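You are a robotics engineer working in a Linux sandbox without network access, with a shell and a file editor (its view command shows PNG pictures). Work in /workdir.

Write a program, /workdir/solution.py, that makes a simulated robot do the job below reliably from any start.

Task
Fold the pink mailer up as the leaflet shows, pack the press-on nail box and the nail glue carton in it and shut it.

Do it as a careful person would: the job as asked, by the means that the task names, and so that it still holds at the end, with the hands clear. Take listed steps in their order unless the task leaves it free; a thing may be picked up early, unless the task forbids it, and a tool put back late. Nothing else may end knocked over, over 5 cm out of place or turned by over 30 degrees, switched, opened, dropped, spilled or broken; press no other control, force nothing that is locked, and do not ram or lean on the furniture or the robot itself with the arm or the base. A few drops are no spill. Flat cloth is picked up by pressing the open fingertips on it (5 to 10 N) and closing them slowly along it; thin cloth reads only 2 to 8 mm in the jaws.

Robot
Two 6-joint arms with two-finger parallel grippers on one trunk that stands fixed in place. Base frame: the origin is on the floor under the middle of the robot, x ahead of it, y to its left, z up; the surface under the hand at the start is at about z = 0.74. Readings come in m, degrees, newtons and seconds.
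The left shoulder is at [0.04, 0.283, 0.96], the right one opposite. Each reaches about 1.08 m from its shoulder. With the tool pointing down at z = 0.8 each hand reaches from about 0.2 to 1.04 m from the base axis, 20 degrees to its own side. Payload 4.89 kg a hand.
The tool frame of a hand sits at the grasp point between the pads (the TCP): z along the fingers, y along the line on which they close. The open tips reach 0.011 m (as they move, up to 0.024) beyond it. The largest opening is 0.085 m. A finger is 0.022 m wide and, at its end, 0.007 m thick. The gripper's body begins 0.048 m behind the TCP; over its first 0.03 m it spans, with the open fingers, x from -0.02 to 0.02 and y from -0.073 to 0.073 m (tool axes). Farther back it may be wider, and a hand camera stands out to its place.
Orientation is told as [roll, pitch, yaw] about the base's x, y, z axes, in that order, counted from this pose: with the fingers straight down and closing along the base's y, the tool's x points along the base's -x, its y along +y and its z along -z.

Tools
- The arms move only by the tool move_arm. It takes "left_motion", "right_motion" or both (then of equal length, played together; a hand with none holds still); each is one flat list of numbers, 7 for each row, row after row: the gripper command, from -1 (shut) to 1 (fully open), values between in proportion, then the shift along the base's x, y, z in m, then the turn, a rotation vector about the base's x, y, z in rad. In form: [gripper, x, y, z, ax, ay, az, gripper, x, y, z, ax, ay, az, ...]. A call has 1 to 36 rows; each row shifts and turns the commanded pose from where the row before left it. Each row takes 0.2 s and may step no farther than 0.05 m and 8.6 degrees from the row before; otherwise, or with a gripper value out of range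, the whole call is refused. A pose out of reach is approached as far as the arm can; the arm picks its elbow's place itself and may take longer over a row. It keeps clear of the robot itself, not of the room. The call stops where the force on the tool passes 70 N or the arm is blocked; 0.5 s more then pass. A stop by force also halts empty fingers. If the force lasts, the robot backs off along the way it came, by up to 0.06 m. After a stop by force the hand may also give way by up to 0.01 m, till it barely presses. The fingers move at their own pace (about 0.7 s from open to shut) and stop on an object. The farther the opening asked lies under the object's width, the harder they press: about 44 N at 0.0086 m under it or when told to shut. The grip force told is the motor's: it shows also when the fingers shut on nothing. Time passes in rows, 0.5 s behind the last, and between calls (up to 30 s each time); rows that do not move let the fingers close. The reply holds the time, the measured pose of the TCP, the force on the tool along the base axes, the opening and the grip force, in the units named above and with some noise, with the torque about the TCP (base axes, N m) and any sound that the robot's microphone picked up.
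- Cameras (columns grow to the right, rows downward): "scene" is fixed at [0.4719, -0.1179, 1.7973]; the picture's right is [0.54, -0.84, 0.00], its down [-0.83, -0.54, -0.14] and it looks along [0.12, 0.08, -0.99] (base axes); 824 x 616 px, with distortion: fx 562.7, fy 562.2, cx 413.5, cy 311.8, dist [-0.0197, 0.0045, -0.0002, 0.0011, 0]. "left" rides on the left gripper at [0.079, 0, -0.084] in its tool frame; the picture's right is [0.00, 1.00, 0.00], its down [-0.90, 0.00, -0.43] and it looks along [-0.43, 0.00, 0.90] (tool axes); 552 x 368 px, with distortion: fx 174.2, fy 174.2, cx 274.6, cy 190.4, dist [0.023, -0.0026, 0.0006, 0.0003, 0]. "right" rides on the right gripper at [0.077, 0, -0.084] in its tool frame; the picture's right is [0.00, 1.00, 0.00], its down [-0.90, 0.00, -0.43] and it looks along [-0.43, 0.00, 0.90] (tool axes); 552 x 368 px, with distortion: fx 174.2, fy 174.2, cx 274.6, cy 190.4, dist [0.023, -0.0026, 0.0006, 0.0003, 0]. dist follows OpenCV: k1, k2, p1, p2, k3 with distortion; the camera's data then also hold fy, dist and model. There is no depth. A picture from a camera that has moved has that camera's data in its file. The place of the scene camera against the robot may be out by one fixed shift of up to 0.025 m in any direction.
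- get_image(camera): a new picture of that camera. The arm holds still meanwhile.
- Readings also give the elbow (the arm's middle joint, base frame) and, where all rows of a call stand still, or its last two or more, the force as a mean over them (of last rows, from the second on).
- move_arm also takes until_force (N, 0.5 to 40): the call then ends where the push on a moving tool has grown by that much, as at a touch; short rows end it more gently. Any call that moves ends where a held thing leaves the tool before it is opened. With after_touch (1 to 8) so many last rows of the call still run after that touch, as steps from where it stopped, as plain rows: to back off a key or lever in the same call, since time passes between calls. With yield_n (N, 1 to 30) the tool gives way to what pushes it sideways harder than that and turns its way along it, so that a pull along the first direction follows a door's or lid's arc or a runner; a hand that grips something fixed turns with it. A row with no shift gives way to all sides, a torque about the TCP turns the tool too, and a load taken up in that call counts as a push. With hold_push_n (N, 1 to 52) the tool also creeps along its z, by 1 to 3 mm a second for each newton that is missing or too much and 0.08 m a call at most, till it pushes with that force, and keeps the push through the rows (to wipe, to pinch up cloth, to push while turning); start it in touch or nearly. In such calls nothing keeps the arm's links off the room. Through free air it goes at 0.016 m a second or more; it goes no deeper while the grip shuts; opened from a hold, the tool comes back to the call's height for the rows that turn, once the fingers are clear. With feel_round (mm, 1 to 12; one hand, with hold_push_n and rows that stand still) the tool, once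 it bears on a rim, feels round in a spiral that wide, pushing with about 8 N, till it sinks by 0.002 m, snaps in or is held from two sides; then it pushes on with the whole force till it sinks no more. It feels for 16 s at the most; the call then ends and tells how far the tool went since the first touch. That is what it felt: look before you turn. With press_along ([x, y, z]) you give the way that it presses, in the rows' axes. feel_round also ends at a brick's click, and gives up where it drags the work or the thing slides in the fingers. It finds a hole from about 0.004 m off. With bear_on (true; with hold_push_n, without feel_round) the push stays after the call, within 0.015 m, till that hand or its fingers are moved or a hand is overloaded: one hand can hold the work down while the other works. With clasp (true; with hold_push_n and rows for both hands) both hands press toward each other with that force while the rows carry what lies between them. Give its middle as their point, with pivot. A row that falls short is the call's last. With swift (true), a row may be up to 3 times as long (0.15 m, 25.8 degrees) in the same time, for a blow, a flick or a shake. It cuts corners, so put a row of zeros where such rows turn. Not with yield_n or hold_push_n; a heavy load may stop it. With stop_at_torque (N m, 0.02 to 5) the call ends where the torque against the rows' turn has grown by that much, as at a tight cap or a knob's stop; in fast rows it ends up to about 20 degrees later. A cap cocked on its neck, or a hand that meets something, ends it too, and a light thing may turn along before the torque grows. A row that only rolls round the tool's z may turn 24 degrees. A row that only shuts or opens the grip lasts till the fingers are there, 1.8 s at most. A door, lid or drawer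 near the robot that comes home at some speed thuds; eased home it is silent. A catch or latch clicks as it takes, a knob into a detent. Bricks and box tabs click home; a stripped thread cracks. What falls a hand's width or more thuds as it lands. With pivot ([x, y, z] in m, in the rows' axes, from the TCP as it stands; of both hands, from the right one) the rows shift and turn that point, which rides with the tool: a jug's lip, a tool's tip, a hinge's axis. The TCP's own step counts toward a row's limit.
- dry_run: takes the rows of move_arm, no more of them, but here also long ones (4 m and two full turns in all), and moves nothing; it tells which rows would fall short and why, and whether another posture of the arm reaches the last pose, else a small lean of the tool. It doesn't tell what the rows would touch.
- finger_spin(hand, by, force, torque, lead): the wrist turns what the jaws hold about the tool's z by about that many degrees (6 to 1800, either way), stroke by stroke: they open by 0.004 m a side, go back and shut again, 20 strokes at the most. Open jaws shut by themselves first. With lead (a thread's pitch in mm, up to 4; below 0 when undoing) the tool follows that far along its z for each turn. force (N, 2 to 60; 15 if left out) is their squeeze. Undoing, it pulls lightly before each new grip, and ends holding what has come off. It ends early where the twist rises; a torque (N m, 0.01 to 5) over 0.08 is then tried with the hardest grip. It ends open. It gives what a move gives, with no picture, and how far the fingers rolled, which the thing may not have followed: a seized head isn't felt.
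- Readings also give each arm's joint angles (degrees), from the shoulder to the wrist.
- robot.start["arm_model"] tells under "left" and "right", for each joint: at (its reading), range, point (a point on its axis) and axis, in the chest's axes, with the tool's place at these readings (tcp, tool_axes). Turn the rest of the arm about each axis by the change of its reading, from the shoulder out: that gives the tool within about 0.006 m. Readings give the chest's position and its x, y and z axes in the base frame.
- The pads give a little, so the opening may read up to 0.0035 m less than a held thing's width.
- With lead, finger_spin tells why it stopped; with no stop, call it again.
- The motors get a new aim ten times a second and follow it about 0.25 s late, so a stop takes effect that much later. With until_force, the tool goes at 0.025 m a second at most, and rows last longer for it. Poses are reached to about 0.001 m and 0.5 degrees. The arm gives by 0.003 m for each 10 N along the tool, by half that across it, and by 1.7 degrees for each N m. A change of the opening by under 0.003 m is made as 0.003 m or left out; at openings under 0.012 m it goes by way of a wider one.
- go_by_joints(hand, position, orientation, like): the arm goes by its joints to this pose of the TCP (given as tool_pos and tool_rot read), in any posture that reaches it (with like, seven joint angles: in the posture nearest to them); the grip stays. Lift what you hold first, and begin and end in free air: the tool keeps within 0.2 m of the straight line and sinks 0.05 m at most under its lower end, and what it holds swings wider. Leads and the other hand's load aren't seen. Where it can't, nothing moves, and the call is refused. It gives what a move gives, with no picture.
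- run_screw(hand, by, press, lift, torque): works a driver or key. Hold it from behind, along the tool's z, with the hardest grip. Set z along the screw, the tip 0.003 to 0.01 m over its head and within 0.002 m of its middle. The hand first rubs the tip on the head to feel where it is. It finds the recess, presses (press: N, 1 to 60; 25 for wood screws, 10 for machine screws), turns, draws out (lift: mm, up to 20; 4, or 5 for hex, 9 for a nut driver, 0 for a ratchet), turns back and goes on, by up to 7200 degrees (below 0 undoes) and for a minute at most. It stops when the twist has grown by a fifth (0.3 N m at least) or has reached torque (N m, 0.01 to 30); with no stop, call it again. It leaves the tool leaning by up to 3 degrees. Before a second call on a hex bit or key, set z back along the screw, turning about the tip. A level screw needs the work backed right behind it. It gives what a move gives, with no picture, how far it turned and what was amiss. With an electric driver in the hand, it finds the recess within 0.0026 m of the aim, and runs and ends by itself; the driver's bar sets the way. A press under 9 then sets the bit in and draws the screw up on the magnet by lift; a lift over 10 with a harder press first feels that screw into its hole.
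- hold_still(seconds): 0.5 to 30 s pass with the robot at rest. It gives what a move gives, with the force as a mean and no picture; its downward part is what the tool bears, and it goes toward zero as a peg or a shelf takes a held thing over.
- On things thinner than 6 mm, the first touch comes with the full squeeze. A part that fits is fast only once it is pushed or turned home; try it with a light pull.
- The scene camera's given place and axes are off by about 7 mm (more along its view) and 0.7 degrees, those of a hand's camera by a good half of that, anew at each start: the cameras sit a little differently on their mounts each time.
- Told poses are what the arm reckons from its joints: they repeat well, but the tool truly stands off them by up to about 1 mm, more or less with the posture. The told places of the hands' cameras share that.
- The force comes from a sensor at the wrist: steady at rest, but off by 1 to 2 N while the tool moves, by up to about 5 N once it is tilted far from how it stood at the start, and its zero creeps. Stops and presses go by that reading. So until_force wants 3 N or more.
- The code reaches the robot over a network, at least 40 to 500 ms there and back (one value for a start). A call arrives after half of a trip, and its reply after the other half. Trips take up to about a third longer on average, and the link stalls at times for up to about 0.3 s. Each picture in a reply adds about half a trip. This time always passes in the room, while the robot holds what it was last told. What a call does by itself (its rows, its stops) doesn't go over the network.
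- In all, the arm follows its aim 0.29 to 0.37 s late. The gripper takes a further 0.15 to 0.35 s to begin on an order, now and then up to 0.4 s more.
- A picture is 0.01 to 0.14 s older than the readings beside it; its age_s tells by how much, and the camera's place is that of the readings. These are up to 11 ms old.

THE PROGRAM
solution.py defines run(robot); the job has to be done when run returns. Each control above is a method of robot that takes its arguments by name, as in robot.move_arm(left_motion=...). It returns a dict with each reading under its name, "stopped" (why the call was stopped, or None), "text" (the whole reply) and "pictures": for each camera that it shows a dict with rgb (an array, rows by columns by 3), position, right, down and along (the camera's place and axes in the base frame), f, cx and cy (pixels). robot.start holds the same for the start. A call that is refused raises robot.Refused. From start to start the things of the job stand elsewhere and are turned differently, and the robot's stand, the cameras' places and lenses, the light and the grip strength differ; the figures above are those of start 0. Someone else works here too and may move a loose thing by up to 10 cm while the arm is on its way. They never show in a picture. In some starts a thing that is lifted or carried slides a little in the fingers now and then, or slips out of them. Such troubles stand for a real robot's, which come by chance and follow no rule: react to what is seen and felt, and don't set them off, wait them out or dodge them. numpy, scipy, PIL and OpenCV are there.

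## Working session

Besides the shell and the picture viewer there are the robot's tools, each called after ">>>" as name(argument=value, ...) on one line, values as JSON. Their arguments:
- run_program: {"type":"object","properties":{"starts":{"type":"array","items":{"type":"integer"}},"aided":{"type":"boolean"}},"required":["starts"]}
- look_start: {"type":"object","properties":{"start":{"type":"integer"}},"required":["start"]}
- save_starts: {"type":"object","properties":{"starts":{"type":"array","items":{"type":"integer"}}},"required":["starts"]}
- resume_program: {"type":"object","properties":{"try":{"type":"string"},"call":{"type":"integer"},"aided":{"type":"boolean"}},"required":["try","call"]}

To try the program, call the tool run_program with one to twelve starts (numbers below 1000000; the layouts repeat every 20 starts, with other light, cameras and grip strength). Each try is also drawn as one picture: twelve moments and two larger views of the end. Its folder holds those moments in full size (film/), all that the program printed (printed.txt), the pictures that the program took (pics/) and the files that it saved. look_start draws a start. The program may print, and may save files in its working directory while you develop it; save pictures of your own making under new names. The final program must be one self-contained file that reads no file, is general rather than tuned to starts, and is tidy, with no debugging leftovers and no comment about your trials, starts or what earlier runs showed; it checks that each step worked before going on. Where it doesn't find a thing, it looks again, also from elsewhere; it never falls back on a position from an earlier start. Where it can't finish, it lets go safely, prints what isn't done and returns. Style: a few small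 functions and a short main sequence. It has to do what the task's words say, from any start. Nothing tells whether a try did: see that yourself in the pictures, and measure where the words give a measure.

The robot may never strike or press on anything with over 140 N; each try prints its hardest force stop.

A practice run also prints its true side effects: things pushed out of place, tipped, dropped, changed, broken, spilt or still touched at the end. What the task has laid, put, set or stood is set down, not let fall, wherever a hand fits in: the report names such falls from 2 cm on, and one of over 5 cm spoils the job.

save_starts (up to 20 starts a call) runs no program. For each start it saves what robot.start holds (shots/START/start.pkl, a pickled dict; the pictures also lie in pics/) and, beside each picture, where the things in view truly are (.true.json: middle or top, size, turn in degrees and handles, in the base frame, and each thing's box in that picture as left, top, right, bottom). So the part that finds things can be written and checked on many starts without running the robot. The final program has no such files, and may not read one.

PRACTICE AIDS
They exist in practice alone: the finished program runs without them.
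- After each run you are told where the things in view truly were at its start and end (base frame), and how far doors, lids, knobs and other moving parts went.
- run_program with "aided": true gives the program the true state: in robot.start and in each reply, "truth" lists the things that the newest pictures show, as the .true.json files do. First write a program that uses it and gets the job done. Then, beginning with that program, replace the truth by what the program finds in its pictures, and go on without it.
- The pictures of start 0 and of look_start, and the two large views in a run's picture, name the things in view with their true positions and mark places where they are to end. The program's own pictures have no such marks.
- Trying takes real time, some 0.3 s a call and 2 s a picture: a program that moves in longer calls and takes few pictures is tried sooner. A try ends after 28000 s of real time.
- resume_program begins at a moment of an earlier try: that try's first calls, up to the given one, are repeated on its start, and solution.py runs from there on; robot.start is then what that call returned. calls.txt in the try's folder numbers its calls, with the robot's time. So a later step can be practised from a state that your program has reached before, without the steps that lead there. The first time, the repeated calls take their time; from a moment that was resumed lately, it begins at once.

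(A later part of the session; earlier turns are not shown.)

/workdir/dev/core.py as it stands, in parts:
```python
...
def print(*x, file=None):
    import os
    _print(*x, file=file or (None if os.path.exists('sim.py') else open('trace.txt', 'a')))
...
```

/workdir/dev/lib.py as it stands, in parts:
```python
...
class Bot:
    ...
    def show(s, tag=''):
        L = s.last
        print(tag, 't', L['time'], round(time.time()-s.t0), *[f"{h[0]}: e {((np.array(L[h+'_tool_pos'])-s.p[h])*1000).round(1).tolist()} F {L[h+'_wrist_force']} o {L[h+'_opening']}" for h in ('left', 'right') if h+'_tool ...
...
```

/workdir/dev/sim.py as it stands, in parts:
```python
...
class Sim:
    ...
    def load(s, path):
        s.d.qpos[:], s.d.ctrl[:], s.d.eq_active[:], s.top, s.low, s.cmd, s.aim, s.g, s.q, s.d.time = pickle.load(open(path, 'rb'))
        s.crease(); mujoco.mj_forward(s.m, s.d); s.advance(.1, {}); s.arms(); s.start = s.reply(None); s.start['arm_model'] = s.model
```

```bash
cd /workdir; for s in 7 18; do echo "=== $s"; awk '/^flap/{f=1} f{print} /^roll_side/{if(f) n++; if(n==2) exit}' runs/030_start$s/trace.txt | cut -c1-150; done
```

```text
=== 7
flap t247  [-1,1,1]o85 [0,1,0]o0 0,0 y0| BW51 ROW36
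132 roll_side:403 t266.6 | F[-1,1,5] e[1,1,1]/0 o36.3 | F[0,1,1] e[0,-1,0]/0 o0.0
133 roll_side:405 t268.8 | F[-1,1,5] e[1,1,1]/0 o36.3 | F[1,-1,0] e[0,-1,0]/0 o0.0
134 roll_side:407 t270.8 | F[-1,1,13] e[1,1,4]/1 o20.5 | F[1,0,0] e[0,-1,0]/0 o0.0
135 roll_side:413 t273.6 | F[-1,-1,12] e[1,0,3]/1 o20.0 | F[1,1,2] e[0,-1,0]/0 o0.0
136 roll_side:414 t276.9 | F[-1,0,12] e[1,0,3]/1 o20.0 | F[0,1,0] e[0,-1,0]/0 o74.4
137 roll_side:415 t281.2 | F[-1,0,12] e[1,0,3]/1 o20.0 | F[1,1,1] e[0,-1,0]/0 o69.5
138 roll_side:419 t284.6 | F[0,-1,11] e[1,0,3]/1 o20.0 | F[1,4,6] e[1,0,3]/0 o22.0
139 lock_side:369 t286.5 | F[0,0,11] e[1,0,3]/1 o20.0 | F[0,0,7] e[1,-1,2]/1 o21.1
140 lock_side:374 t288.1 | F[-1,0,11] e[0,0,3]/1 o20.0 | F[-1,-1,10] e[1,-2,3]/1 o16.5
141 lock_side:374 t290.3 | F[0,1,11] e[1,1,3]/1 o20.0 | F[-1,-4,6] e[1,-2,2]/0 o9.2
142 lock_side:376 t292.3 | F[0,0,11] e[1,0,3]/1 o20.0 | F[1,4,0] e[0,-1,0]/0 o9.7
143 lock_side:377 t294.4 | F[-1,-1,11] e[0,0,3]/1 o20.0 | F[0,1,6] e[1,-1,2]/0 o9.2 heard: click, click
lock 0 True
144 lock_side:382 t296.4 | F[-1,1,10] e[1,1,3]/1 o20.0 | F[0,0,0] e[0,-1,0]/0 o29.9
145 roll_side:422 t297.7 | F[0,0,0] e[0,1,-1]/0 o18.5 | F[0,0,0] e[0,-1,0]/0 o29.9
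146 look:554 t299.9 | F[0,1,0] e[0,1,-1]/0 o85.1 | F[0,1,0] e[0,-1,-1]/0 o85.1
roll_side t300  CLICK [0,1,0]o85 [0,1,0]o85 4,0 y-1| RBE90 LFE78 ROW90 RWT81 RIW98 FW91 RFE90
149 roll_side:389 t302.4 | F[0,2,3] e[0,1,0]/0 o0.0 | F[0,1,0] e[1,-1,-1]/0 o85.1
150 take_front:247 t307.2 | F[0,2,2] e[0,1,0]/0 o0.0 | F[0,0,1] e[1,-1,-1]/0 o2.9
151 get_under_side:355 t308.6 | F[0,3,3] e[0,1,0]/0 o0.0 | F[1,0,0] e[0,-1,-1]/0 o2.9
152 get_under_side:357 t310.5 | F[0,3,4] e[0,1,0]/0 o0.0 | F[0,1,0] e[0,-1,-1]/0 o2.9
153 get_under_side:358 t311.9 | F[0,3,3] e[0,1,0]/0 o0.0 | F[0,1,1] e[1,-1,-1]/0 o2.9
154 roll_side:405 t315.3 | F[1,4,2] e[0,1,0]/0 o0.0 | F[0,0,1] e[0,-1,-1]/0 o2.9
155 roll_side:413 t318.0 | F[0,1,4] e[0,0,0]/0 o0.0 | F[0,0,0] e[0,-1,-1]/0 o2.9
156 roll_side:414 t321.4 | F[0,2,3] e[-1,0,0]/0 o74.4 | F[0,0,0] e[0,-1,-1]/0 o2.9
157 roll_side:415 t325.6 | F[0,3,4] e[0,1,0]/0 o69.5 | F[0,0,0] e[0,-1,-1]/0 o2.9
158 roll_side:419 t329.0 | F[-2,-2,6] e[-1,0,2]/0 o23.1 | F[1,2,-1] e[0,-1,-1]/0 o2.9
159 lock_side:369 t331.6 | F[-1,4,6] e[0,2,2]/1 o21.6 | F[0,-3,0] e[0,-1,-1]/0 o2.9
160 lock_side:374 t333.1 | F[-2,4,11] e[0,2,3]/1 o16.1 | F[1,-3,1] e[0,-1,0]/1 o3.3
161 lock_side:374 t335.4 | F[-1,6,6] e[0,2,1]/1 o9.7 | F[0,-6,2] e[0,-2,-1]/1 o3.3
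162 lock_side:376 t337.3 | F[-1,0,1] e[-1,1,-1]/0 o9.7 | F[0,-1,0] e[0,-1,-1]/0 o2.9
163 lock_side:377 t339.3 | F[0,1,5] e[0,1,1]/0 o9.7 | F[0,0,0] e[0,-1,-1]/0 o2.9 heard: click, click
lock 0 True
164 lock_side:382 t341.3 | F[0,0,0] e[-1,1,0]/0 o29.9 | F[1,0,0] e[0,-1,-1]/0 o2.9
165 leave_front:252 t344.1 | F[0,0,0] e[0,1,0]/0 o29.9 | F[-1,1,-1] e[0,-1,-1]/0 o29.9
166 look:554 t346.2 | F[-2,1,1] e[0,1,-1]/0 o84.7 | F[0,0,0] e[0,-1,-1]/0 o85.1
roll_side t346  CLICK [-2,1,1]o85 [0,0,0]o85 1,0 y-1| LIW98 LWT81 LOW90 LFE90
=== 18
flap t277  [0,0,-1]o85 [1,1,1]o0 0,0 y-1| ROW36 BW52
142 roll_side:403 t282.8 | F[0,1,6] e[2,0,2]/0 o36.4 | F[1,1,1] e[-2,-1,0]/0 o0.0
143 roll_side:405 t285.1 | F[0,1,5] e[2,0,1]/0 o36.0 | F[2,0,1] e[-2,-2,0]/0 o0.0
144 roll_side:407 t287.1 | F[-1,0,12] e[1,0,4]/1 o17.2 | F[1,0,0] e[-2,-2,0]/0 o0.0
145 roll_side:413 t289.9 | F[-1,-1,11] e[1,0,4]/1 o18.3 | F[1,0,2] e[-1,-1,0]/0 o0.0
146 roll_side:414 t293.4 | F[-1,0,10] e[1,0,4]/1 o18.3 | F[1,1,1] e[-2,-1,0]/0 o74.3
147 roll_side:415 t297.7 | F[-1,-1,10] e[1,0,4]/1 o18.3 | F[1,0,1] e[-2,-1,0]/0 o69.6
148 roll_side:419 t301.8 | F[-1,0,10] e[1,0,4]/1 o18.3 | F[-2,3,6] e[-1,1,3]/0 o22.4
149 lock_side:369 t303.4 | F[-1,0,10] e[1,0,4]/1 o18.3 | F[-2,-3,10] e[-2,-1,4]/1 o21.1
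150 lock_side:374 t305.7 | F[-1,0,10] e[1,0,3]/1 o18.3 | F[-1,-1,14] e[-2,-2,4]/1 o16.0
151 lock_side:374 t307.4 | F[-1,0,10] e[1,0,3]/1 o18.3 | F[-1,0,8] e[-2,0,4]/1 o15.5
152 lock_side:374 t308.8 | F[-1,0,10] e[2,0,4]/1 o18.1 | F[-1,-7,8] e[-1,-3,3]/2 o12.0
153 lock_side:374 t310.9 | F[-1,0,10] e[2,0,4]/1 o18.3 | F[0,1,-1] e[-2,-1,0]/0 o13.6 heard: click, click
154 lock_side:374 t312.5 | F[-1,-1,9] e[2,0,3]/1 o18.3 | F[2,4,0] e[-2,-1,0]/3 o15.3
155 lock_side:374 t314.1 | F[0,2,10] e[2,0,3]/1 o18.3 | F[-2,-5,-1] e[-1,-2,-1]/0 o9.7
156 lock_side:376 t316.1 | F[-1,0,9] e[2,0,3]/1 o18.3 | F[0,2,0] e[-1,0,0]/0 o9.7
157 lock_side:377 t318.2 | F[-1,0,9] e[2,0,3]/1 o18.3 | F[1,0,9] e[-1,0,3]/0 o9.7
lock 1 True
158 lock_side:382 t321.1 | F[-1,0,9] e[2,0,3]/1 o18.3 | F[0,0,0] e[-1,0,-1]/0 o30.0
159 roll_side:422 t323.2 | F[1,0,0] e[1,1,0]/0 o20.0 | F[0,-1,-1] e[-1,0,-1]/0 o30.0
160 look:554 t325.5 | F[0,0,0] e[1,0,-1]/0 o84.8 | F[2,0,-1] e[-1,-1,-1]/0 o85.3
roll_side t326  CLICK [0,0,0]o85 [2,0,-1]o85 5,1 y-2| RIW98 RWT81 ROW90 RFE90 RBE90 FW90 LFE74
163 roll_side:389 t328.2 | F[1,-1,0] e[1,0,0]/0 o0.0 | F[2,0,-1] e[-1,-1,-1]/0 o85.3
164 take_front:247 t333.2 | F[0,-1,0] e[1,0,1]/0 o0.0 | F[0,0,0] e[-1,0,-1]/0 o2.8
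165 get_under_side:355 t334.6 | F[0,-1,0] e[1,0,0]/0 o0.0 | F[0,0,-1] e[-1,-1,-1]/0 o2.8
166 get_under_side:357 t336.6 | F[1,-1,-1] e[1,0,0]/0 o0.0 | F[0,0,-1] e[-1,0,-1]/0 o2.8
167 get_under_side:358 t338.3 | F[1,0,-1] e[1,0,0]/0 o0.0 | F[1,0,1] e[-1,-1,-1]/0 o2.8
168 roll_side:405 t341.7 | F[0,-1,0] e[1,0,0]/0 o0.0 | F[1,0,0] e[-1,-1,-1]/0 o2.8
169 roll_side:413 t344.5 | F[0,-1,0] e[1,0,0]/0 o0.0 | F[1,0,0] e[-1,-1,-1]/0 o2.8
170 roll_side:414 t347.9 | F[0,-1,0] e[1,0,0]/0 o74.3 | F[1,0,0] e[-1,-1,-1]/0 o2.8
171 roll_side:415 t352.2 | F[1,0,2] e[1,0,0]/0 o70.0 | F[1,-1,1] e[-1,-1,-1]/0 o2.8
172 roll_side:419 t355.7 | F[0,0,1] e[1,0,0]/0 o21.1 | F[1,0,0] e[-1,-1,-1]/0 o2.8
173 lock_side:369 t357.9 | F[-1,-2,4] e[1,0,1]/0 o4.1 | F[-1,3,0] e[-1,0,-1]/0 o2.8
174 lock_side:376 t359.9 | F[-3,-10,7] e[2,-3,3]/0 o5.6 | F[1,7,-1] e[0,1,-1]/1 o3.2
175 lock_side:377 t361.9 | F[-8,-11,28] e[1,-5,12]/1 o4.3 | F[3,8,-3] e[-1,1,-2]/1 o3.2
176 lock_side:380 t365.0 | F[-3,-16,4] e[1,-4,1]/0 o8.4 | F[3,13,0] e[0,3,0]/1 o3.2
177 lock_side:376 t367.2 | F[-2,-6,4] e[1,-1,2]/0 o7.1 | F[1,6,-1] e[-1,1,-1]/1 o3.2
178 lock_side:377 t369.4 | F[-8,-8,28] e[1,-4,13]/1 o8.8 | F[2,5,-1] e[-1,1,-1]/0 o3.2
179 lock_side:380 t372.4 | F[-1,-13,2] e[2,-4,2]/1 o7.1 | F[2,11,3] e[0,2,0]/1 o3.2
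180 lock_side:376 t374.7 | F[-2,-6,6] e[1,-2,2]/1 o7.6 | F[2,5,-1] e[-1,0,-2]/0 o3.2
181 lock_side:377 t376.7 | F[-8,-9,30] e[1,-4,12]/1 o8.8 | F[2,7,0] e[-1,0,-2]/0 o3.2
182 lock_side:380 t379.7 | F[-1,-14,2] e[1,-4,2]/1 o7.6 | F[2,11,4] e[-1,2,0]/1 o3.2
183 lock_side:376 t382.0 | F[-1,-5,1] e[1,-2,1]/0 o9.2 | F[1,5,0] e[-1,1,-1]/1 o3.2
184 lock_side:377 t384.7 | F[-5,-8,15] e[1,-4,7]/1 o8.0 | F[1,8,0] e[-1,1,-2]/1 o3.2
185 lock_side:380 t387.7 | F[0,-10,-2] e[1,-2,-1]/2 o8.4 | F[1,11,4] e[-1,2,1]/1 o3.2
186 lock_side:376 t390.6 | F[1,-2,1] e[1,-1,1]/0 o8.0 | F[0,2,0] e[-1,0,-1]/1 o3.2
187 lock_side:377 t393.5 | F[-2,-5,8] e[2,-3,4]/1 o8.8 | F[1,4,-1] e[-1,1,-1]/0 o3.2
188 lock_side:380 t396.5 | F[0,-9,2] e[1,-2,1]/2 o7.1 | F[1,7,1] e[-1,1,0]/1 o3.2
lock 4 False
189 lock_side:382 t398.8 | F[0,0,0] e[1,-1,0]/1 o30.0 | F[1,-1,0] e[-1,0,-1]/0 o2.8
190 leave_front:252 t401.4 | F[0,-1,0] e[2,-1,0]/1 o30.0 | F[0,0,-1] e[-1,-1,-1]/0 o30.0
191 look:554 t403.7 | F[0,0,0] e[0,-2,0]/0 o85.3 | F[2,0,0] e[-2,0,-1]/0 o85.3
roll_side t404  [0,0,0]o85 [2,0,0]o85 -1,-0 y-2| LIW33 LFE79
```

```bash
cd /workdir; for s in 11 9; do echo "=== $s"; awk '/^flap/{f=1} f{print} /^roll_side/{if(f) n++; if(n==2) exit}' runs/030_start$s/trace.txt | cut -c1-150 | awk 'NR<=48'; done; ls runs/030_start18 | head -80 | tr '\n' ' '; ls runs/030_start18/film
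```

```text
=== 11
flap t224  [-2,-1,-1]o0 [0,1,0]o85 0,1 y1| LOW36 BW51
117 roll_side:403 t229.3 | F[-1,0,-1] e[-1,2,1]/0 o0.0 | F[-1,-1,5] e[1,-3,1]/0 o35.6
118 roll_side:405 t231.3 | F[0,0,-1] e[-1,2,0]/0 o0.0 | F[-1,-1,4] e[1,-3,1]/0 o35.6
119 roll_side:407 t233.2 | F[0,1,-1] e[-1,2,0]/0 o0.0 | F[-1,-1,12] e[2,-3,4]/1 o19.2
120 roll_side:413 t236.1 | F[0,-1,2] e[-1,2,1]/0 o0.0 | F[-1,1,10] e[1,-3,4]/1 o19.2
121 roll_side:414 t239.4 | F[0,-1,-1] e[-1,2,1]/0 o74.1 | F[-1,0,10] e[2,-3,4]/0 o19.2
122 roll_side:415 t242.9 | F[0,0,0] e[-1,2,1]/0 o70.0 | F[-1,0,10] e[2,-3,4]/0 o19.2
123 roll_side:419 t246.2 | F[0,-4,3] e[-1,1,2]/0 o22.0 | F[-1,1,10] e[1,-3,4]/1 o19.2
124 lock_side:369 t248.1 | F[0,0,4] e[-1,2,2]/0 o21.1 | F[-1,0,10] e[1,-3,4]/1 o19.2
125 lock_side:374 t250.2 | F[-1,2,6] e[-1,3,3]/1 o16.4 | F[-1,-1,9] e[1,-3,4]/0 o19.2
126 lock_side:374 t251.9 | F[0,1,4] e[-1,2,2]/1 o15.5 | F[-1,0,10] e[1,-3,4]/0 o19.2
127 lock_side:374 t253.8 | F[-1,4,4] e[-1,3,2]/1 o13.6 | F[-1,-1,9] e[1,-3,4]/0 o19.2
128 lock_side:374 t255.7 | F[0,-1,0] e[-2,2,1]/0 o13.2 | F[-1,-1,9] e[1,-3,4]/0 o19.2
129 lock_side:374 t257.2 | F[-1,-1,0] e[-1,1,0]/2 o16.0 | F[-1,0,9] e[1,-3,3]/1 o18.8
130 lock_side:374 t258.7 | F[0,4,0] e[-1,3,0]/0 o9.2 | F[-1,-1,8] e[1,-4,3]/0 o19.2 heard: click, click
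131 lock_side:376 t260.6 | F[0,-2,0] e[-1,1,0]/0 o9.7 | F[-1,0,8] e[1,-3,3]/0 o19.2
132 lock_side:377 t262.5 | F[1,1,5] e[0,2,2]/0 o9.7 | F[-1,0,8] e[1,-3,3]/1 o19.2
lock 1 True
133 lock_side:382 t264.6 | F[0,1,0] e[-1,2,0]/0 o30.0 | F[-1,0,8] e[1,-3,3]/0 o19.2
134 roll_side:422 t265.9 | F[0,0,0] e[-1,2,0]/0 o30.0 | F[0,1,0] e[1,-4,0]/0 o17.6
135 look:554 t268.0 | F[0,-1,-1] e[-1,1,0]/0 o84.8 | F[-1,0,-1] e[1,-4,0]/0 o85.3
roll_side t268  CLICK [0,-1,-1]o85 [-1,0,-1]o85 5,1 y2| LIW97 LFE90 LWT82 LOW90 FW89 LBE90 RBE74 RFE73
138 roll_side:389 t270.7 | F[0,0,-1] e[-1,1,0]/0 o84.8 | F[-1,2,0] e[1,-3,0]/1 o0.0
139 take_front:247 t275.4 | F[0,1,0] e[-1,1,1]/0 o2.8 | F[-1,2,-1] e[1,-3,0]/0 o0.0
140 get_under_side:355 t276.8 | F[0,0,-1] e[0,1,0]/0 o2.8 | F[-1,2,0] e[1,-3,0]/0 o0.0
141 get_under_side:357 t278.7 | F[0,0,-1] e[-1,1,0]/0 o2.8 | F[0,2,0] e[1,-3,0]/0 o0.0
142 get_under_side:358 t280.0 | F[1,0,0] e[-1,1,0]/0 o2.8 | F[0,2,-1] e[1,-4,0]/0 o0.0
143 roll_side:405 t283.3 | F[0,-1,1] e[-1,1,0]/0 o2.8 | F[-1,2,0] e[1,-2,0]/0 o0.0
144 roll_side:413 t286.0 | F[0,0,1] e[-1,2,0]/0 o2.8 | F[0,1,0] e[1,-3,0]/0 o0.0
145 roll_side:414 t289.3 | F[0,0,1] e[-1,1,0]/0 o2.8 | F[0,2,0] e[2,-3,1]/0 o74.8
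146 roll_side:415 t293.4 | F[0,0,0] e[-1,2,0]/0 o2.8 | F[-1,1,0] e[1,-3,1]/0 o69.6
147 roll_side:419 t296.8 | F[-1,0,0] e[-1,2,0]/0 o2.8 | F[0,-1,0] e[1,-3,0]/0 o20.9
148 lock_side:369 t298.9 | F[-1,1,2] e[-1,2,0]/0 o2.8 | F[1,-2,-1] e[1,-4,0]/0 o3.2
149 lock_side:376 t300.8 | F[0,1,0] e[-1,2,0]/0 o2.8 | F[0,0,-1] e[1,-2,0]/0 o8.0
150 lock_side:377 t302.9 | F[0,1,0] e[-1,2,0]/0 o2.8 | F[0,0,0] e[2,-3,0]/0 o8.0
151 lock_side:380 t305.8 | F[1,-3,3] e[0,1,2]/1 o3.2 | F[-2,4,1] e[0,-2,0]/1 o8.0
152 lock_side:376 t307.9 | F[-1,0,0] e[-1,2,1]/0 o2.8 | F[0,0,0] e[1,-3,0]/0 o8.0
153 lock_side:377 t309.8 | F[0,0,0] e[-1,2,1]/0 o2.8 | F[0,0,0] e[1,-3,0]/0 o8.0
154 lock_side:380 t312.7 | F[1,-4,4] e[0,0,3]/1 o3.2 | F[-1,4,-5] e[0,-3,-3]/1 o10.4
155 lock_side:376 t313.8 | F[-1,0,-1] e[-1,1,0]/0 o2.8 | F[0,-1,-1] e[1,-3,0]/0 o7.6 stopped in row 4 (right hand): the held thing left the tool; the 
STOP stopped in row 4 (right hand): the held thing left the tool; the comma
156 lock_side:376 t315.3 | F[-1,1,-1] e[0,0,0]/0 o2.8 | F[0,0,0] e[0,0,-1]/0 o8.0
157 lock_side:377 t317.5 | F[-1,1,0] e[0,0,0]/0 o2.8 | F[0,0,-1] e[0,0,0]/0 o8.0
158 lock_side:380 t320.4 | F[0,-2,4] e[1,-1,1]/0 o3.2 | F[-1,3,-4] e[0,1,-2]/1 o8.0
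159 lock_side:376 t322.5 | F[-1,0,0] e[0,0,0]/0 o2.8 | F[0,0,-1] e[0,0,0]/0 o8.0
160 lock_side:377 t324.4 | F[-1,0,0] e[0,0,0]/0 o2.8 | F[0,0,0] e[0,1,0]/0 o8.0
161 lock_side:380 t327.3 | F[0,-2,3] e[1,0,1]/1 o3.2 | F[0,2,-4] e[0,1,-1]/1 o8.0
162 lock_side:376 t329.4 | F[-1,0,0] e[0,0,0]/0 o2.8 | F[0,-1,0] e[0,0,1]/0 o8.0
=== 9
flap t313  [1,-1,2]o85 [0,2,0]o0 0,0 y-1| ROW36 BW53
158 roll_side:403 t318.7 | F[-1,0,5] e[2,0,3]/0 o33.6 | F[0,3,0] e[-2,-2,0]/0 o0.0
159 roll_side:405 t321.1 | F[-1,0,6] e[2,0,3]/0 o33.6 | F[1,1,-1] e[-2,-2,0]/0 o0.0
160 roll_side:407 t323.4 | F[0,0,13] e[2,1,6]/0 o20.7 | F[1,1,0] e[-2,-2,0]/0 o0.0
161 roll_side:413 t326.3 | F[-1,-1,13] e[2,0,5]/0 o20.7 | F[1,1,1] e[-2,-2,1]/0 o0.0
162 roll_side:414 t329.8 | F[0,0,12] e[2,1,5]/0 o20.7 | F[0,2,0] e[-2,-2,0]/0 o74.8
163 roll_side:415 t334.2 | F[0,0,12] e[2,0,5]/0 o20.7 | F[1,1,0] e[-1,-1,1]/0 o70.0
164 roll_side:419 t338.5 | F[0,-1,12] e[2,1,5]/0 o20.7 | F[1,5,4] e[-2,0,3]/1 o22.4
165 lock_side:369 t340.2 | F[0,0,12] e[2,1,5]/0 o20.7 | F[-1,-2,7] e[-2,-1,3]/0 o21.6
166 lock_side:374 t342.7 | F[0,1,12] e[2,1,5]/0 o20.7 | F[1,-3,9] e[-1,-3,3]/0 o17.6
167 lock_side:374 t344.4 | F[0,0,12] e[2,1,5]/0 o20.7 | F[1,-1,4] e[-1,-1,2]/0 o17.6
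168 lock_side:374 t346.6 | F[-1,0,12] e[2,1,5]/0 o20.7 | F[-1,-4,5] e[-1,-2,3]/2 o20.4
169 lock_side:374 t349.1 | F[-1,1,7] e[2,1,6]/1 o19.9 | F[0,-3,0] e[-2,-2,0]/0 o14.0 stopped in row 3 (right hand): the held thing left the tool; the 
STOP stopped in row 3 (right hand): the held thing left the tool; the comma
170 lock_side:374 t350.3 | F[0,4,15] e[1,0,4]/1 o22.1 | F[-3,-7,0] e[-1,-2,0]/0 o15.1
171 lock_side:374 t352.1 | F[-1,1,12] e[1,-1,3]/0 o22.4 | F[0,5,2] e[0,1,1]/1 o16.0
172 lock_side:374 t353.9 | F[0,2,11] e[1,0,2]/0 o22.1 | F[1,-6,-1] e[0,-1,0]/0 o9.5 heard: click, click
173 lock_side:376 t356.9 | F[1,-1,10] e[1,-1,2]/0 o22.1 | F[1,4,-1] e[1,2,0]/0 o9.5
174 lock_side:377 t358.9 | F[-1,1,4] e[1,-1,2]/1 o20.7 | F[1,1,0] e[0,2,2]/0 o9.2 stopped in row 5 (right hand): the held thing left the tool; the com
STOP stopped in row 5 (right hand): the held thing left the tool; the comma
175 lock_side:377 t360.2 | F[1,0,8] e[1,-1,3]/1 o21.6 | F[1,4,4] e[0,2,2]/1 o9.2
lock 1 True
176 lock_side:382 t362.4 | F[0,1,9] e[0,0,2]/1 o21.6 | F[0,0,-2] e[0,0,0]/0 o30.0
177 roll_side:422 t363.9 | F[0,0,0] e[0,0,-1]/0 o18.5 | F[0,0,-1] e[0,0,1]/0 o30.0
178 look:554 t366.3 | F[0,-1,2] e[0,0,-1]/0 o85.1 | F[0,0,-1] e[0,0,0]/0 o85.1
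roll_side t366  CLICK [0,-1,2]o85 [0,0,-1]o85 6,3 y-2| RIW99 RBE90 RWT80 ROW90 RFE90 FW89
181 roll_side:389 t369.6 | F[1,0,3] e[0,0,0]/0 o0.0 | F[0,0,0] e[0,0,0]/0 o85.1
182 take_front:247 t374.6 | F[1,-1,3] e[0,0,-1]/0 o0.0 | F[0,0,0] e[0,1,0]/0 o2.8
183 get_under_side:355 t376.2 | F[2,-1,3] e[0,-1,0]/1 o0.0 | F[1,0,-2] e[1,1,0]/0 o2.8
184 get_under_side:357 t378.3 | F[1,-1,4] e[0,-1,0]/0 o0.0 | F[1,0,-2] e[1,1,0]/0 o2.8
185 get_under_side:358 t379.9 | F[1,-1,3] e[0,-1,0]/0 o0.0 | F[1,0,1] e[0,0,0]/0 o2.8
186 roll_side:405 t383.4 | F[1,0,3] e[0,-1,0]/0 o0.0 | F[0,0,0] e[0,0,0]/0 o2.8
187 roll_side:413 t386.4 | F[1,0,3] e[0,-1,0]/0 o0.0 | F[0,0,-1] e[0,0,0]/0 o2.8
188 roll_side:414 t389.9 | F[1,-1,4] e[0,-1,0]/0 o73.9 | F[1,0,-1] e[0,0,0]/0 o2.8
189 roll_side:415 t394.4 | F[2,0,4] e[1,-1,0]/0 o70.3 | F[0,0,-1] e[0,0,0]/0 o2.8
190 roll_side:419 t397.9 | F[0,-2,6] e[1,-2,2]/1 o23.5 | F[1,2,-1] e[0,0,0]/0 o2.8
191 lock_side:369 t399.7 | F[-2,3,10] e[1,0,2]/0 o22.7 | F[1,-1,-2] e[0,0,0]/0 o3.1
192 lock_side:374 t401.5 | F[0,5,9] e[1,1,3]/0 o17.6 | F[0,-4,0] e[0,-1,0]/0 o3.1
193 lock_side:374 t403.2 | F[1,2,5] e[1,-1,2]/1 o17.6 | F[-1,-3,-1] e[0,-1,0]/0 o3.1
194 lock_side:374 t405.4 | F[2,5,5] e[1,0,2]/2 o20.7 | F[-1,-4,1] e[0,-1,0]/0 o3.1
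195 lock_side:374 t407.7 | F[0,7,5] e[1,1,2]/0 o13.7 | F[-1,-5,0] e[0,-1,0]/0 o3.1
196 lock_side:374 t410.2 | F[-1,-2,8] e[1,-1,2]/1 o15.7 | F[0,1,4] e[0,1,2]/0 o2.8
197 lock_side:374 t411.9 | F[0,6,5] e[1,1,0]/0 o9.5 | F[-1,-5,0] e[0,-1,1]/0 o3.1
198 lock_side:376 t414.1 | F[0,1,3] e[1,-1,0]/0 o9.5 | F[0,-2,1] e[0,0,1]/0 o3.1
199 lock_side:377 t416.4 | F[0,1,6] e[1,-1,2]/0 o9.2 | F[0,0,0] e[0,0,0]/0 o3.1 heard: click, click
lock 1 True
200 lock_side:382 t418.5 | F[0,0,0] e[0,0,-1]/0 o30.0 | F[0,0,0] e[0,0,1]/0 o2.8
201 leave_front:252 t421.3 | F[0,0,0] e[1,-1,-1]/0 o30.0 | F[0,0,-1] e[1,0,0]/0 o30.0
calls.txt film film.png log01_survey_left.pkl log02_survey_right.pkl log03_calib_left.pkl log04_calib_right.pkl log05_flat_left.pkl log06_flat_right.pkl log07_raise_front_left.pkl log08_raise_front_right.pkl log09_raise_front_left.pkl log10_raise_front_right.pkl log11_tip_right.pkl log12_hooked_left.pkl log13_raise_back_left.pkl log14_raise_back_right.pkl log15_centre_left.pkl log16_centre_right.pkl log17_bend_front_left.pkl log18_bend_front_right.pkl log19_fold_ears_left.pkl log20_fold_ears_right.pkl log21_fold_ears_left.pkl log22_fold_ears_right.pkl log23_flap_left.pkl log24_roll_side_left.pkl log25_roll_side_right.pkl log26_roll_side_left.pkl log27_roll_side_right.pkl log28_roll_side_left.pkl log29_roll_side_right.pkl pics printed.txt solution.py trace.txt 00_0s.png
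01_26s.png
02_50s.png
03_72s.png
04_96s.png
05_124s.png
06_154s.png
07_195s.png
08_251s.png
09_318s.png
10_397s.png
11_469s.png
```

View /workdir/runs/030_start18/film.png

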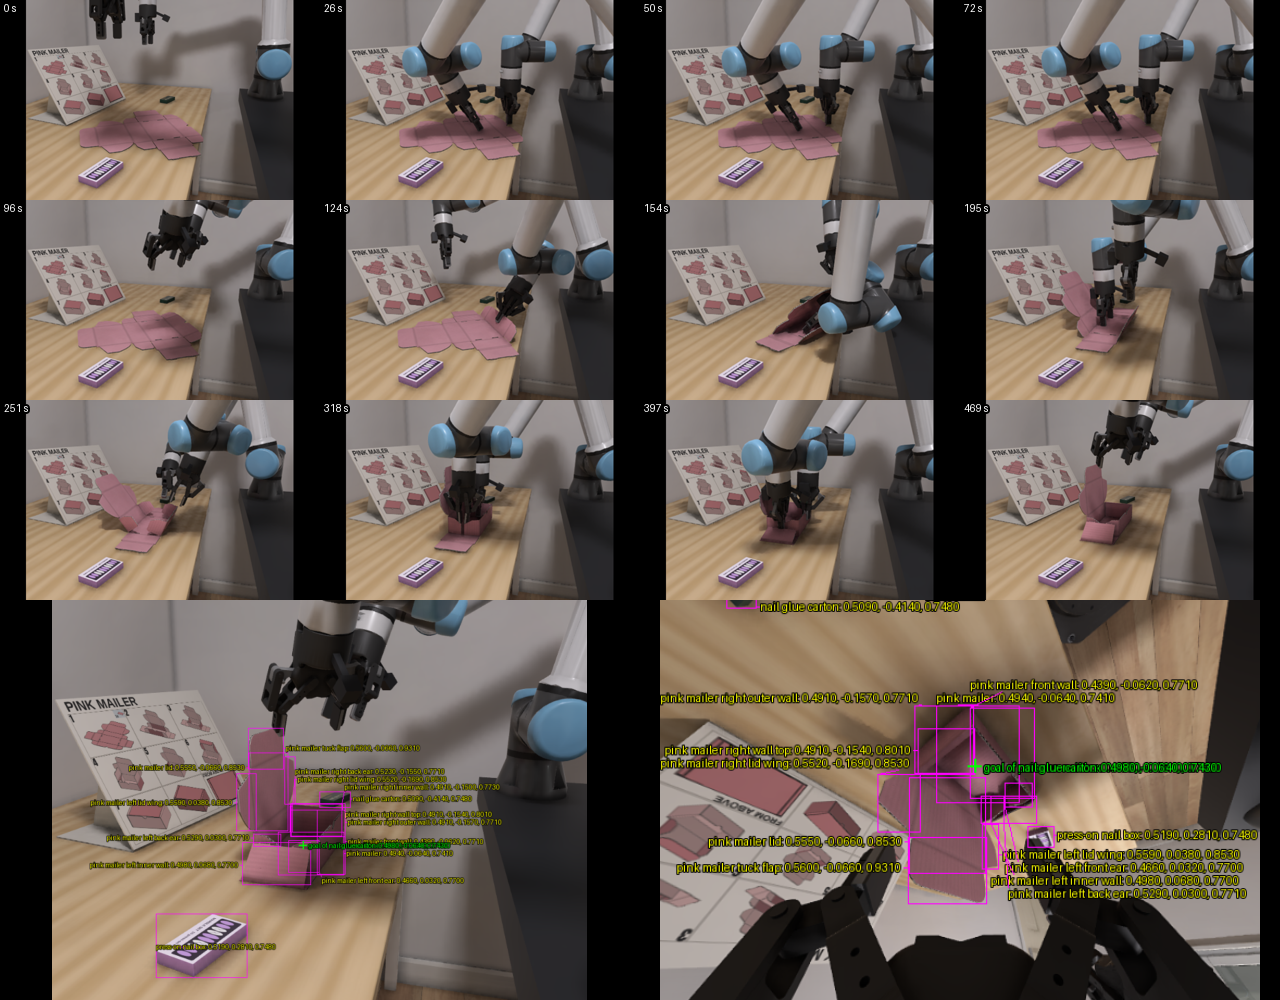

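```bash
cd /workdir; cat > dev/show.py <<'E'
import sys, pickle, glob, numpy as np, cv2
ims=[]
for f in sys.argv[2:]:
    for g in sorted(glob.glob(f)):
        im = pickle.load(open(g,'rb'))['pic']['rgb'][..., ::-1].copy() if g.endswith('pkl') else cv2.resize(cv2.imread(g),(552,368))
        cv2.putText(im, g.split('/',1)[1][-40:], (4,14), 0, .45, (0,255,255), 1); ims.append(im)
n=int(sys.argv[1]); ims+= [ims[0]*0]*(-len(ims)%n)
cv2.imwrite('view/a.png', np.vstack([np.hstack(ims[i:i+n]) for i in range(0,len(ims),n)]))
E
python3 dev/show.py 3 'runs/030_start18/log2[4-9]*.pkl'
python3 - <<'E'
import pickle,glob
for g in sorted(glob.glob('/workdir/runs/030_start18/log2[4-9]*.pkl')):
    d=pickle.load(open(g,'rb')); print(g[-26:], [(t['name'][12:],t['now'],t['centre']) for t in d['truth'] if 'now' in t and 'left' in t['name'] and 'wall' in t['name']])
E
```

```text
8/log24_roll_side_left.pkl []
/log25_roll_side_right.pkl []
8/log26_roll_side_left.pkl [('left inner wall', 33.0, [0.499, 0.07, 0.772])]
/log27_roll_side_right.pkl [('left inner wall', 33.0, [0.499, 0.07, 0.772])]
8/log28_roll_side_left.pkl [('left inner wall', 41.0, [0.498, 0.068, 0.77])]
/log29_roll_side_right.pkl [('left inner wall', 41.0, [0.498, 0.068, 0.77])]
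```

View /workdir/view/a.png

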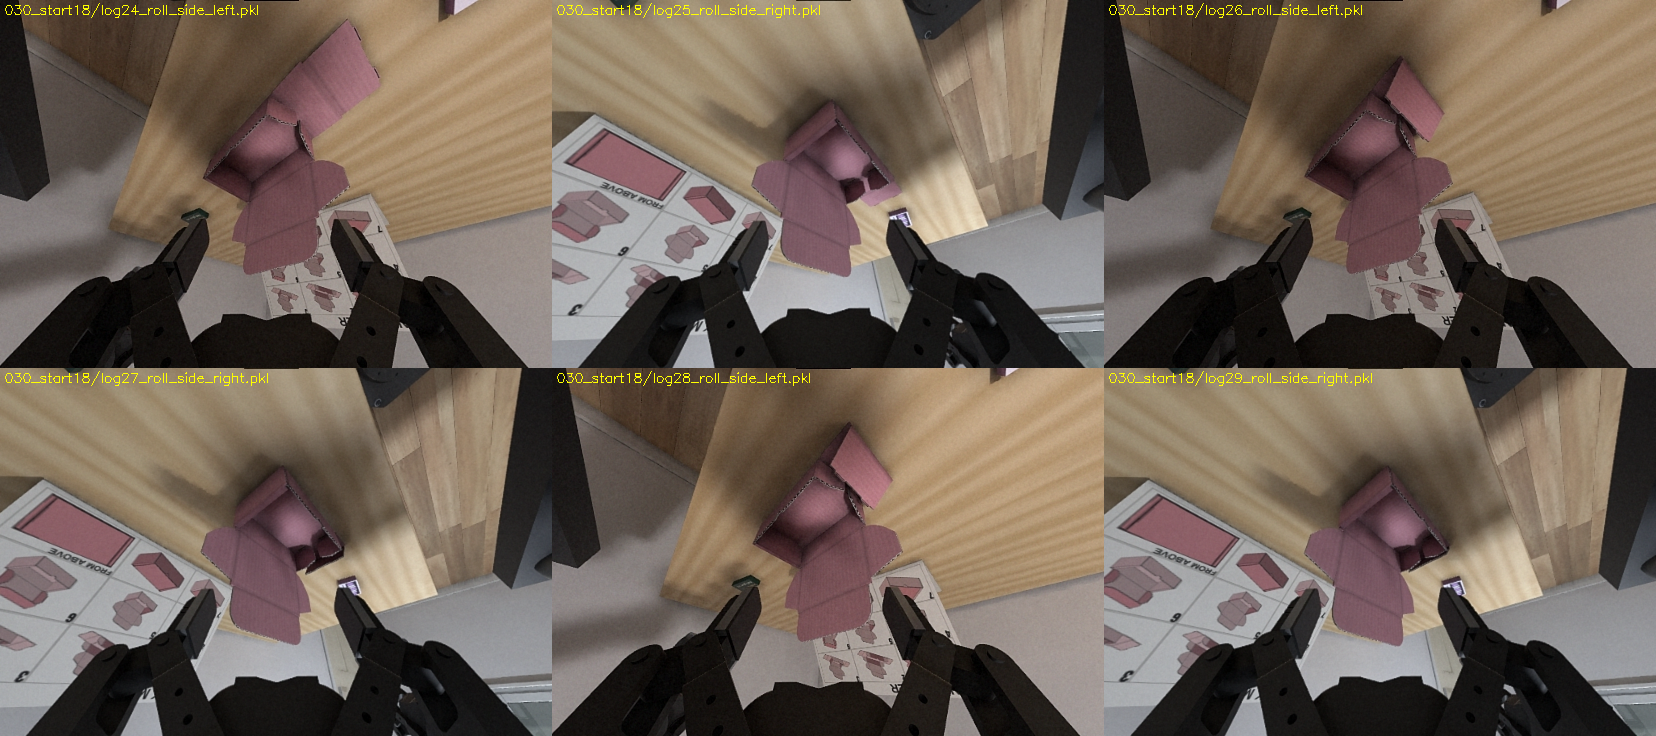

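```bash
cd /workdir; python3 dev/show.py 3 'runs/030_start7/log*_enter*.pkl' 'runs/030_start9/log*_enter*.pkl' 'runs/030_start7/log*_down*.pkl' 'runs/030_start9/log*_down*.pkl'; for s in 7 9; do awk '/^tuck/{f=1} f{print} /^shut/{if(f) exit}' runs/030_start$s/trace.txt | cut -c1-150; done; grep -A7 '^grip 53' runs/030_start11/trace.txt | cut -c1-200; grep -A7 '^grip 39' runs/030_start7/trace.txt | cut -c1-300;  grep -A6 '^grip 53' runs/030_start9/trace.txt | cut -c1-200
```

```text
tuck t472  [-4,4,34]o86 [0,1,0]o85 0,0 y-2| TF56 L2 BW91
219 close_lid:504 t475.4 | F[-4,3,34] e[2,0,6]/1 o85.6 | F[0,1,1] e[0,0,0]/0 o85.1
220 close_lid:505 t480.9 | F[-3,4,33] e[2,0,6]/1 o85.6 | F[-3,0,3] e[-1,0,1]/0 o35.2
enter t481  [-3,4,33]o86 [-4,0,3]o35 0,0 y-2| TF108 L58
222 close_lid:507 t484.1 | F[-3,4,33] e[2,0,6]/1 o85.6 | F[-1,1,3] e[0,0,0]/0 o48.4
down t484  [-3,4,33]o86 [-1,1,3]o48 0,0 y-2| TF93 L86
224 close_lid:509 t487.2 | F[-3,4,33] e[2,0,6]/1 o85.6 | F[2,-1,9] e[1,0,3]/1 o85.6
225 close_lid:510 t489.6 | F[-3,4,33] e[2,0,6]/1 o85.6 | F[0,1,0] e[-1,1,0]/0 o85.1
226 shut:524 t492.7 | F[0,1,2] e[1,0,-1]/0 o85.1 | F[0,1,0] e[0,1,-1]/0 o85.1
227 look:554 t495.9 | F[-1,1,1] e[1,0,-1]/0 o85.1 | F[1,0,0] e[0,0,0]/0 o85.1
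shut t496  [-1,1,1]o85 [1,0,0]o85 0,0 y-2| L91
tuck t558  [-2,-1,40]o86 [0,1,-1]o85 1,0 y-4| BW91 TF56 L2
254 close_lid:504 t561.1 | F[-2,-1,40] e[3,0,8]/1 o85.7 | F[1,1,0] e[2,0,-2]/0 o85.1
255 close_lid:505 t566.0 | F[-2,0,39] e[3,0,8]/1 o85.7 | F[3,-3,6] e[3,0,1]/1 o54.9
enter t566  [-2,0,39]o86 [3,-4,6]o55 0,0 y-4| TF106 L48
257 close_lid:507 t569.2 | F[1,1,9] e[3,0,8]/1 o85.1 | F[0,0,1] e[4,0,17]/11 o47.9 stopped in row 7 (right hand): the held thing left the tool; the co
STOP stopped in row 7 (right hand): the held thing left the tool; the comma
258 close_lid:507 t571.1 | F[6,2,33] e[3,0,8]/1 o85.7 | F[2,1,4] e[0,0,2]/0 o47.9
down t571  [7,2,33]o86 [2,1,4]o48 0,0 y-4| TF53 L85
260 close_lid:509 t574.7 | F[6,2,34] e[3,0,8]/1 o85.7 | F[6,-5,17] e[4,0,8]/2 o86.5
261 close_lid:510 t577.1 | F[5,1,34] e[3,0,8]/1 o85.7 | F[0,0,-1] e[-1,0,0]/0 o85.1
262 shut:524 t580.4 | F[1,-1,3] e[1,0,-1]/0 o85.1 | F[0,0,-1] e[0,0,0]/0 o85.1
263 look:554 t583.8 | F[0,-1,2] e[1,0,-1]/0 o85.1 | F[0,1,0] e[1,1,0]/0 o85.1
shut t584  [0,-1,2]o85 [0,1,0]o85 -1,-1 y-4| TF46 L51
grip 53.6
188 pack:459 t387.8 | F[-1,-1,0] e[0,1,0]/0 o50.0 | F[0,0,0] e[0,1,0]/0 o85.3
189 pack:460 t390.2 | F[-1,0,1] e[0,1,-1]/0 o50.0 | F[0,0,0] e[0,1,0]/0 o85.3
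190 pack:461 t393.3 | F[-1,0,0] e[0,1,-1]/0 o61.2 | F[0,0,0] e[0,1,0]/0 o85.3
191 look:554 t395.4 | F[0,0,-1] e[0,0,-1]/0 o85.3 | F[0,0,0] e[0,1,0]/0 o85.3
pack t395  [0,0,-1]o85 [0,0,0]o85 2,1 y1|
194 fold_wing:477 t398.9 | F[0,-1,0] e[0,1,-1]/0 o0.0 | F[0,0,0] e[0,1,0]/0 o50.4
195 fold_wing:478 t402.6 | F[-1,-1,-1] e[0,1,-2]/0 o0.0 | F[0,0,1] e[0,2,0]/0 o2.8
grip 39.6
178 pack:459 t374.5 | F[-1,1,1] e[0,0,-1]/0 o85.1 | F[0,1,0] e[-10,-36,37]/3 o36.1 heard: thud stopped in row 17 (right hand): the held thing left the tool; the commanded pose is now the measured one
STOP stopped in row 17 (right hand): the held thing left the tool; the comm
179 pack:459 t375.7 | F[-1,1,1] e[0,0,0]/0 o85.1 | F[0,0,0] e[0,0,0]/0 o36.1
180 pack:460 t378.1 | F[-1,1,1] e[0,0,0]/0 o85.1 | F[0,1,0] e[0,0,0]/0 o36.1
181 pack:461 t381.2 | F[-1,1,1] e[0,0,0]/0 o85.1 | F[-1,0,0] e[0,0,0]/0 o47.3
182 look:554 t383.4 | F[-1,1,1] e[-1,0,0]/0 o85.1 | F[0,0,0] e[0,0,0]/0 o85.1
pack t383  THUD [-1,1,1]o85 [0,0,0]o85 0,0 y-1|
grip 53.5
223 pack:459 t477.6 | F[0,0,0] e[2,-1,-1]/0 o53.5 | F[1,0,-1] e[1,0,-1]/0 o85.1
224 pack:460 t480.2 | F[0,0,1] e[2,0,-1]/0 o53.5 | F[0,0,0] e[1,0,-1]/0 o85.1
225 pack:461 t483.5 | F[0,-1,1] e[2,0,-2]/0 o60.8 | F[0,0,-1] e[1,0,-1]/0 o85.1
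226 look:554 t485.7 | F[0,-1,2] e[2,0,-2]/0 o84.8 | F[0,0,0] e[0,0,-1]/0 o85.1
pack t486  [0,-1,2]o85 [0,0,0]o85 6,2 y-4|
229 fold_wing:477 t490.6 | F[2,-1,3] e[2,-1,-2]/0 o0.0 | F[1,0,-1] e[1,0,-1]/0 o50.1
```

View /workdir/view/a.png

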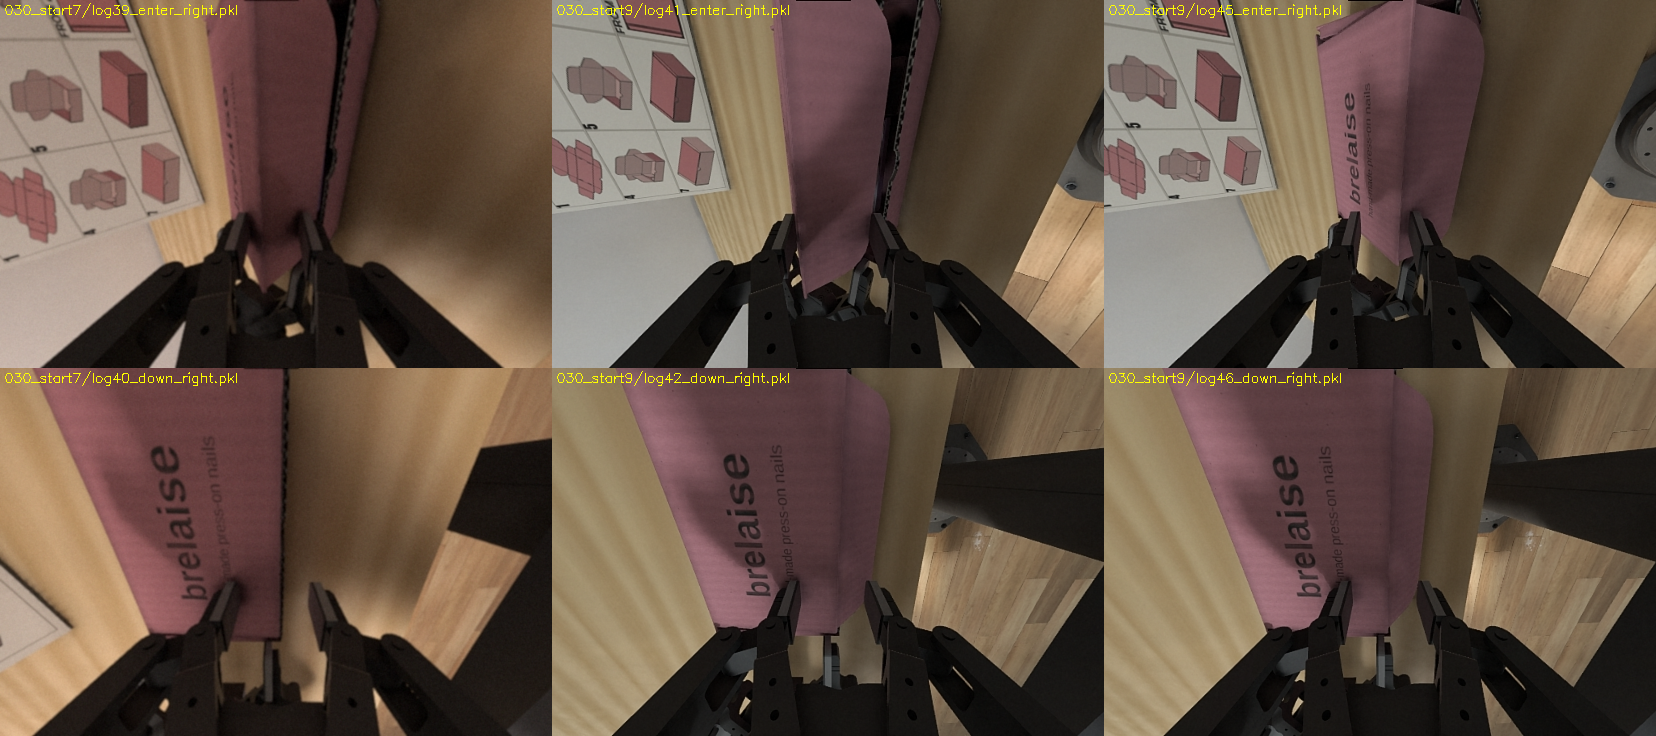

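```bash
cd /workdir
sed -n '146,152p' runs/030_start0/calls.txt | cut -c1-200; python3 - <<'E'
import pickle,glob,numpy as np
for s in (0,4):
    g=sorted(glob.glob(f'/workdir/runs/030_start{s}/log*_flap*.pkl'))[0]
    d=pickle.load(open(g,'rb')); m=[t for t in d['truth'] if t['name']=='pink mailer']; print(g, d['origin'], np.degrees(np.arctan2(d['axes'][1,0],d['axes'][0,0])), d['level'], m and (m[0]['centre'], m[0]['yaw']))
E
cat dev/from.py dev/loc.py
```

```text
146 292.4 s move_arm
147 296.7 s move_arm
148 300.1 s move_arm
149 302.3 s move_arm
150 304.3 s move_arm
151 306.3 s move_arm
152 310.0 s move_arm
/workdir/runs/030_start0/log23_flap_left.pkl [530. -48. 740.] -1.0 {1: np.float64(-0.8419999999999987), -1: 0.0} ([0.528, -0.048, 0.741], -91.0)
/workdir/runs/030_start4/log21_flap_left.pkl [491. -59. 740.] -1.0 {1: 0.0, -1: np.float64(0.10999999999999988)} ([0.491, -0.059, 0.741], -91.0)
import sys,time
from sim import Sim
exec(open('../solution.py').read())
r=Sim(9); r.load('/tmp/%s.pkl'%sys.argv[1]); a=Arms(r); a.truth_frame(); a.pinned={}
for s in HANDS: a.aim[s]=(*a.aim[s][:2],(r.g[HANDS[s]]+1)*42.5)
def look(tag, side, **kw): a.report(tag, HANDS[side], **kw); a.truth_frame()
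try: eval(sys.argv[2])
finally: r.frames=r.frames[int(sys.argv[3]):] if len(sys.argv)>3 else r.frames; r.sheet(4 if len(r.frames)<17 else 6)
import sys,time
from sim import Sim
exec(open('../solution.py').read())
r=Sim(int(sys.argv[1])); t=time.time(); run(r); print(time.time()-t); r.frames=r.frames[int(sys.argv[2]):int(sys.argv[3])] if len(sys.argv)>2 else r.frames; r.sheet(4 if len(r.frames)<17 else 6)
```

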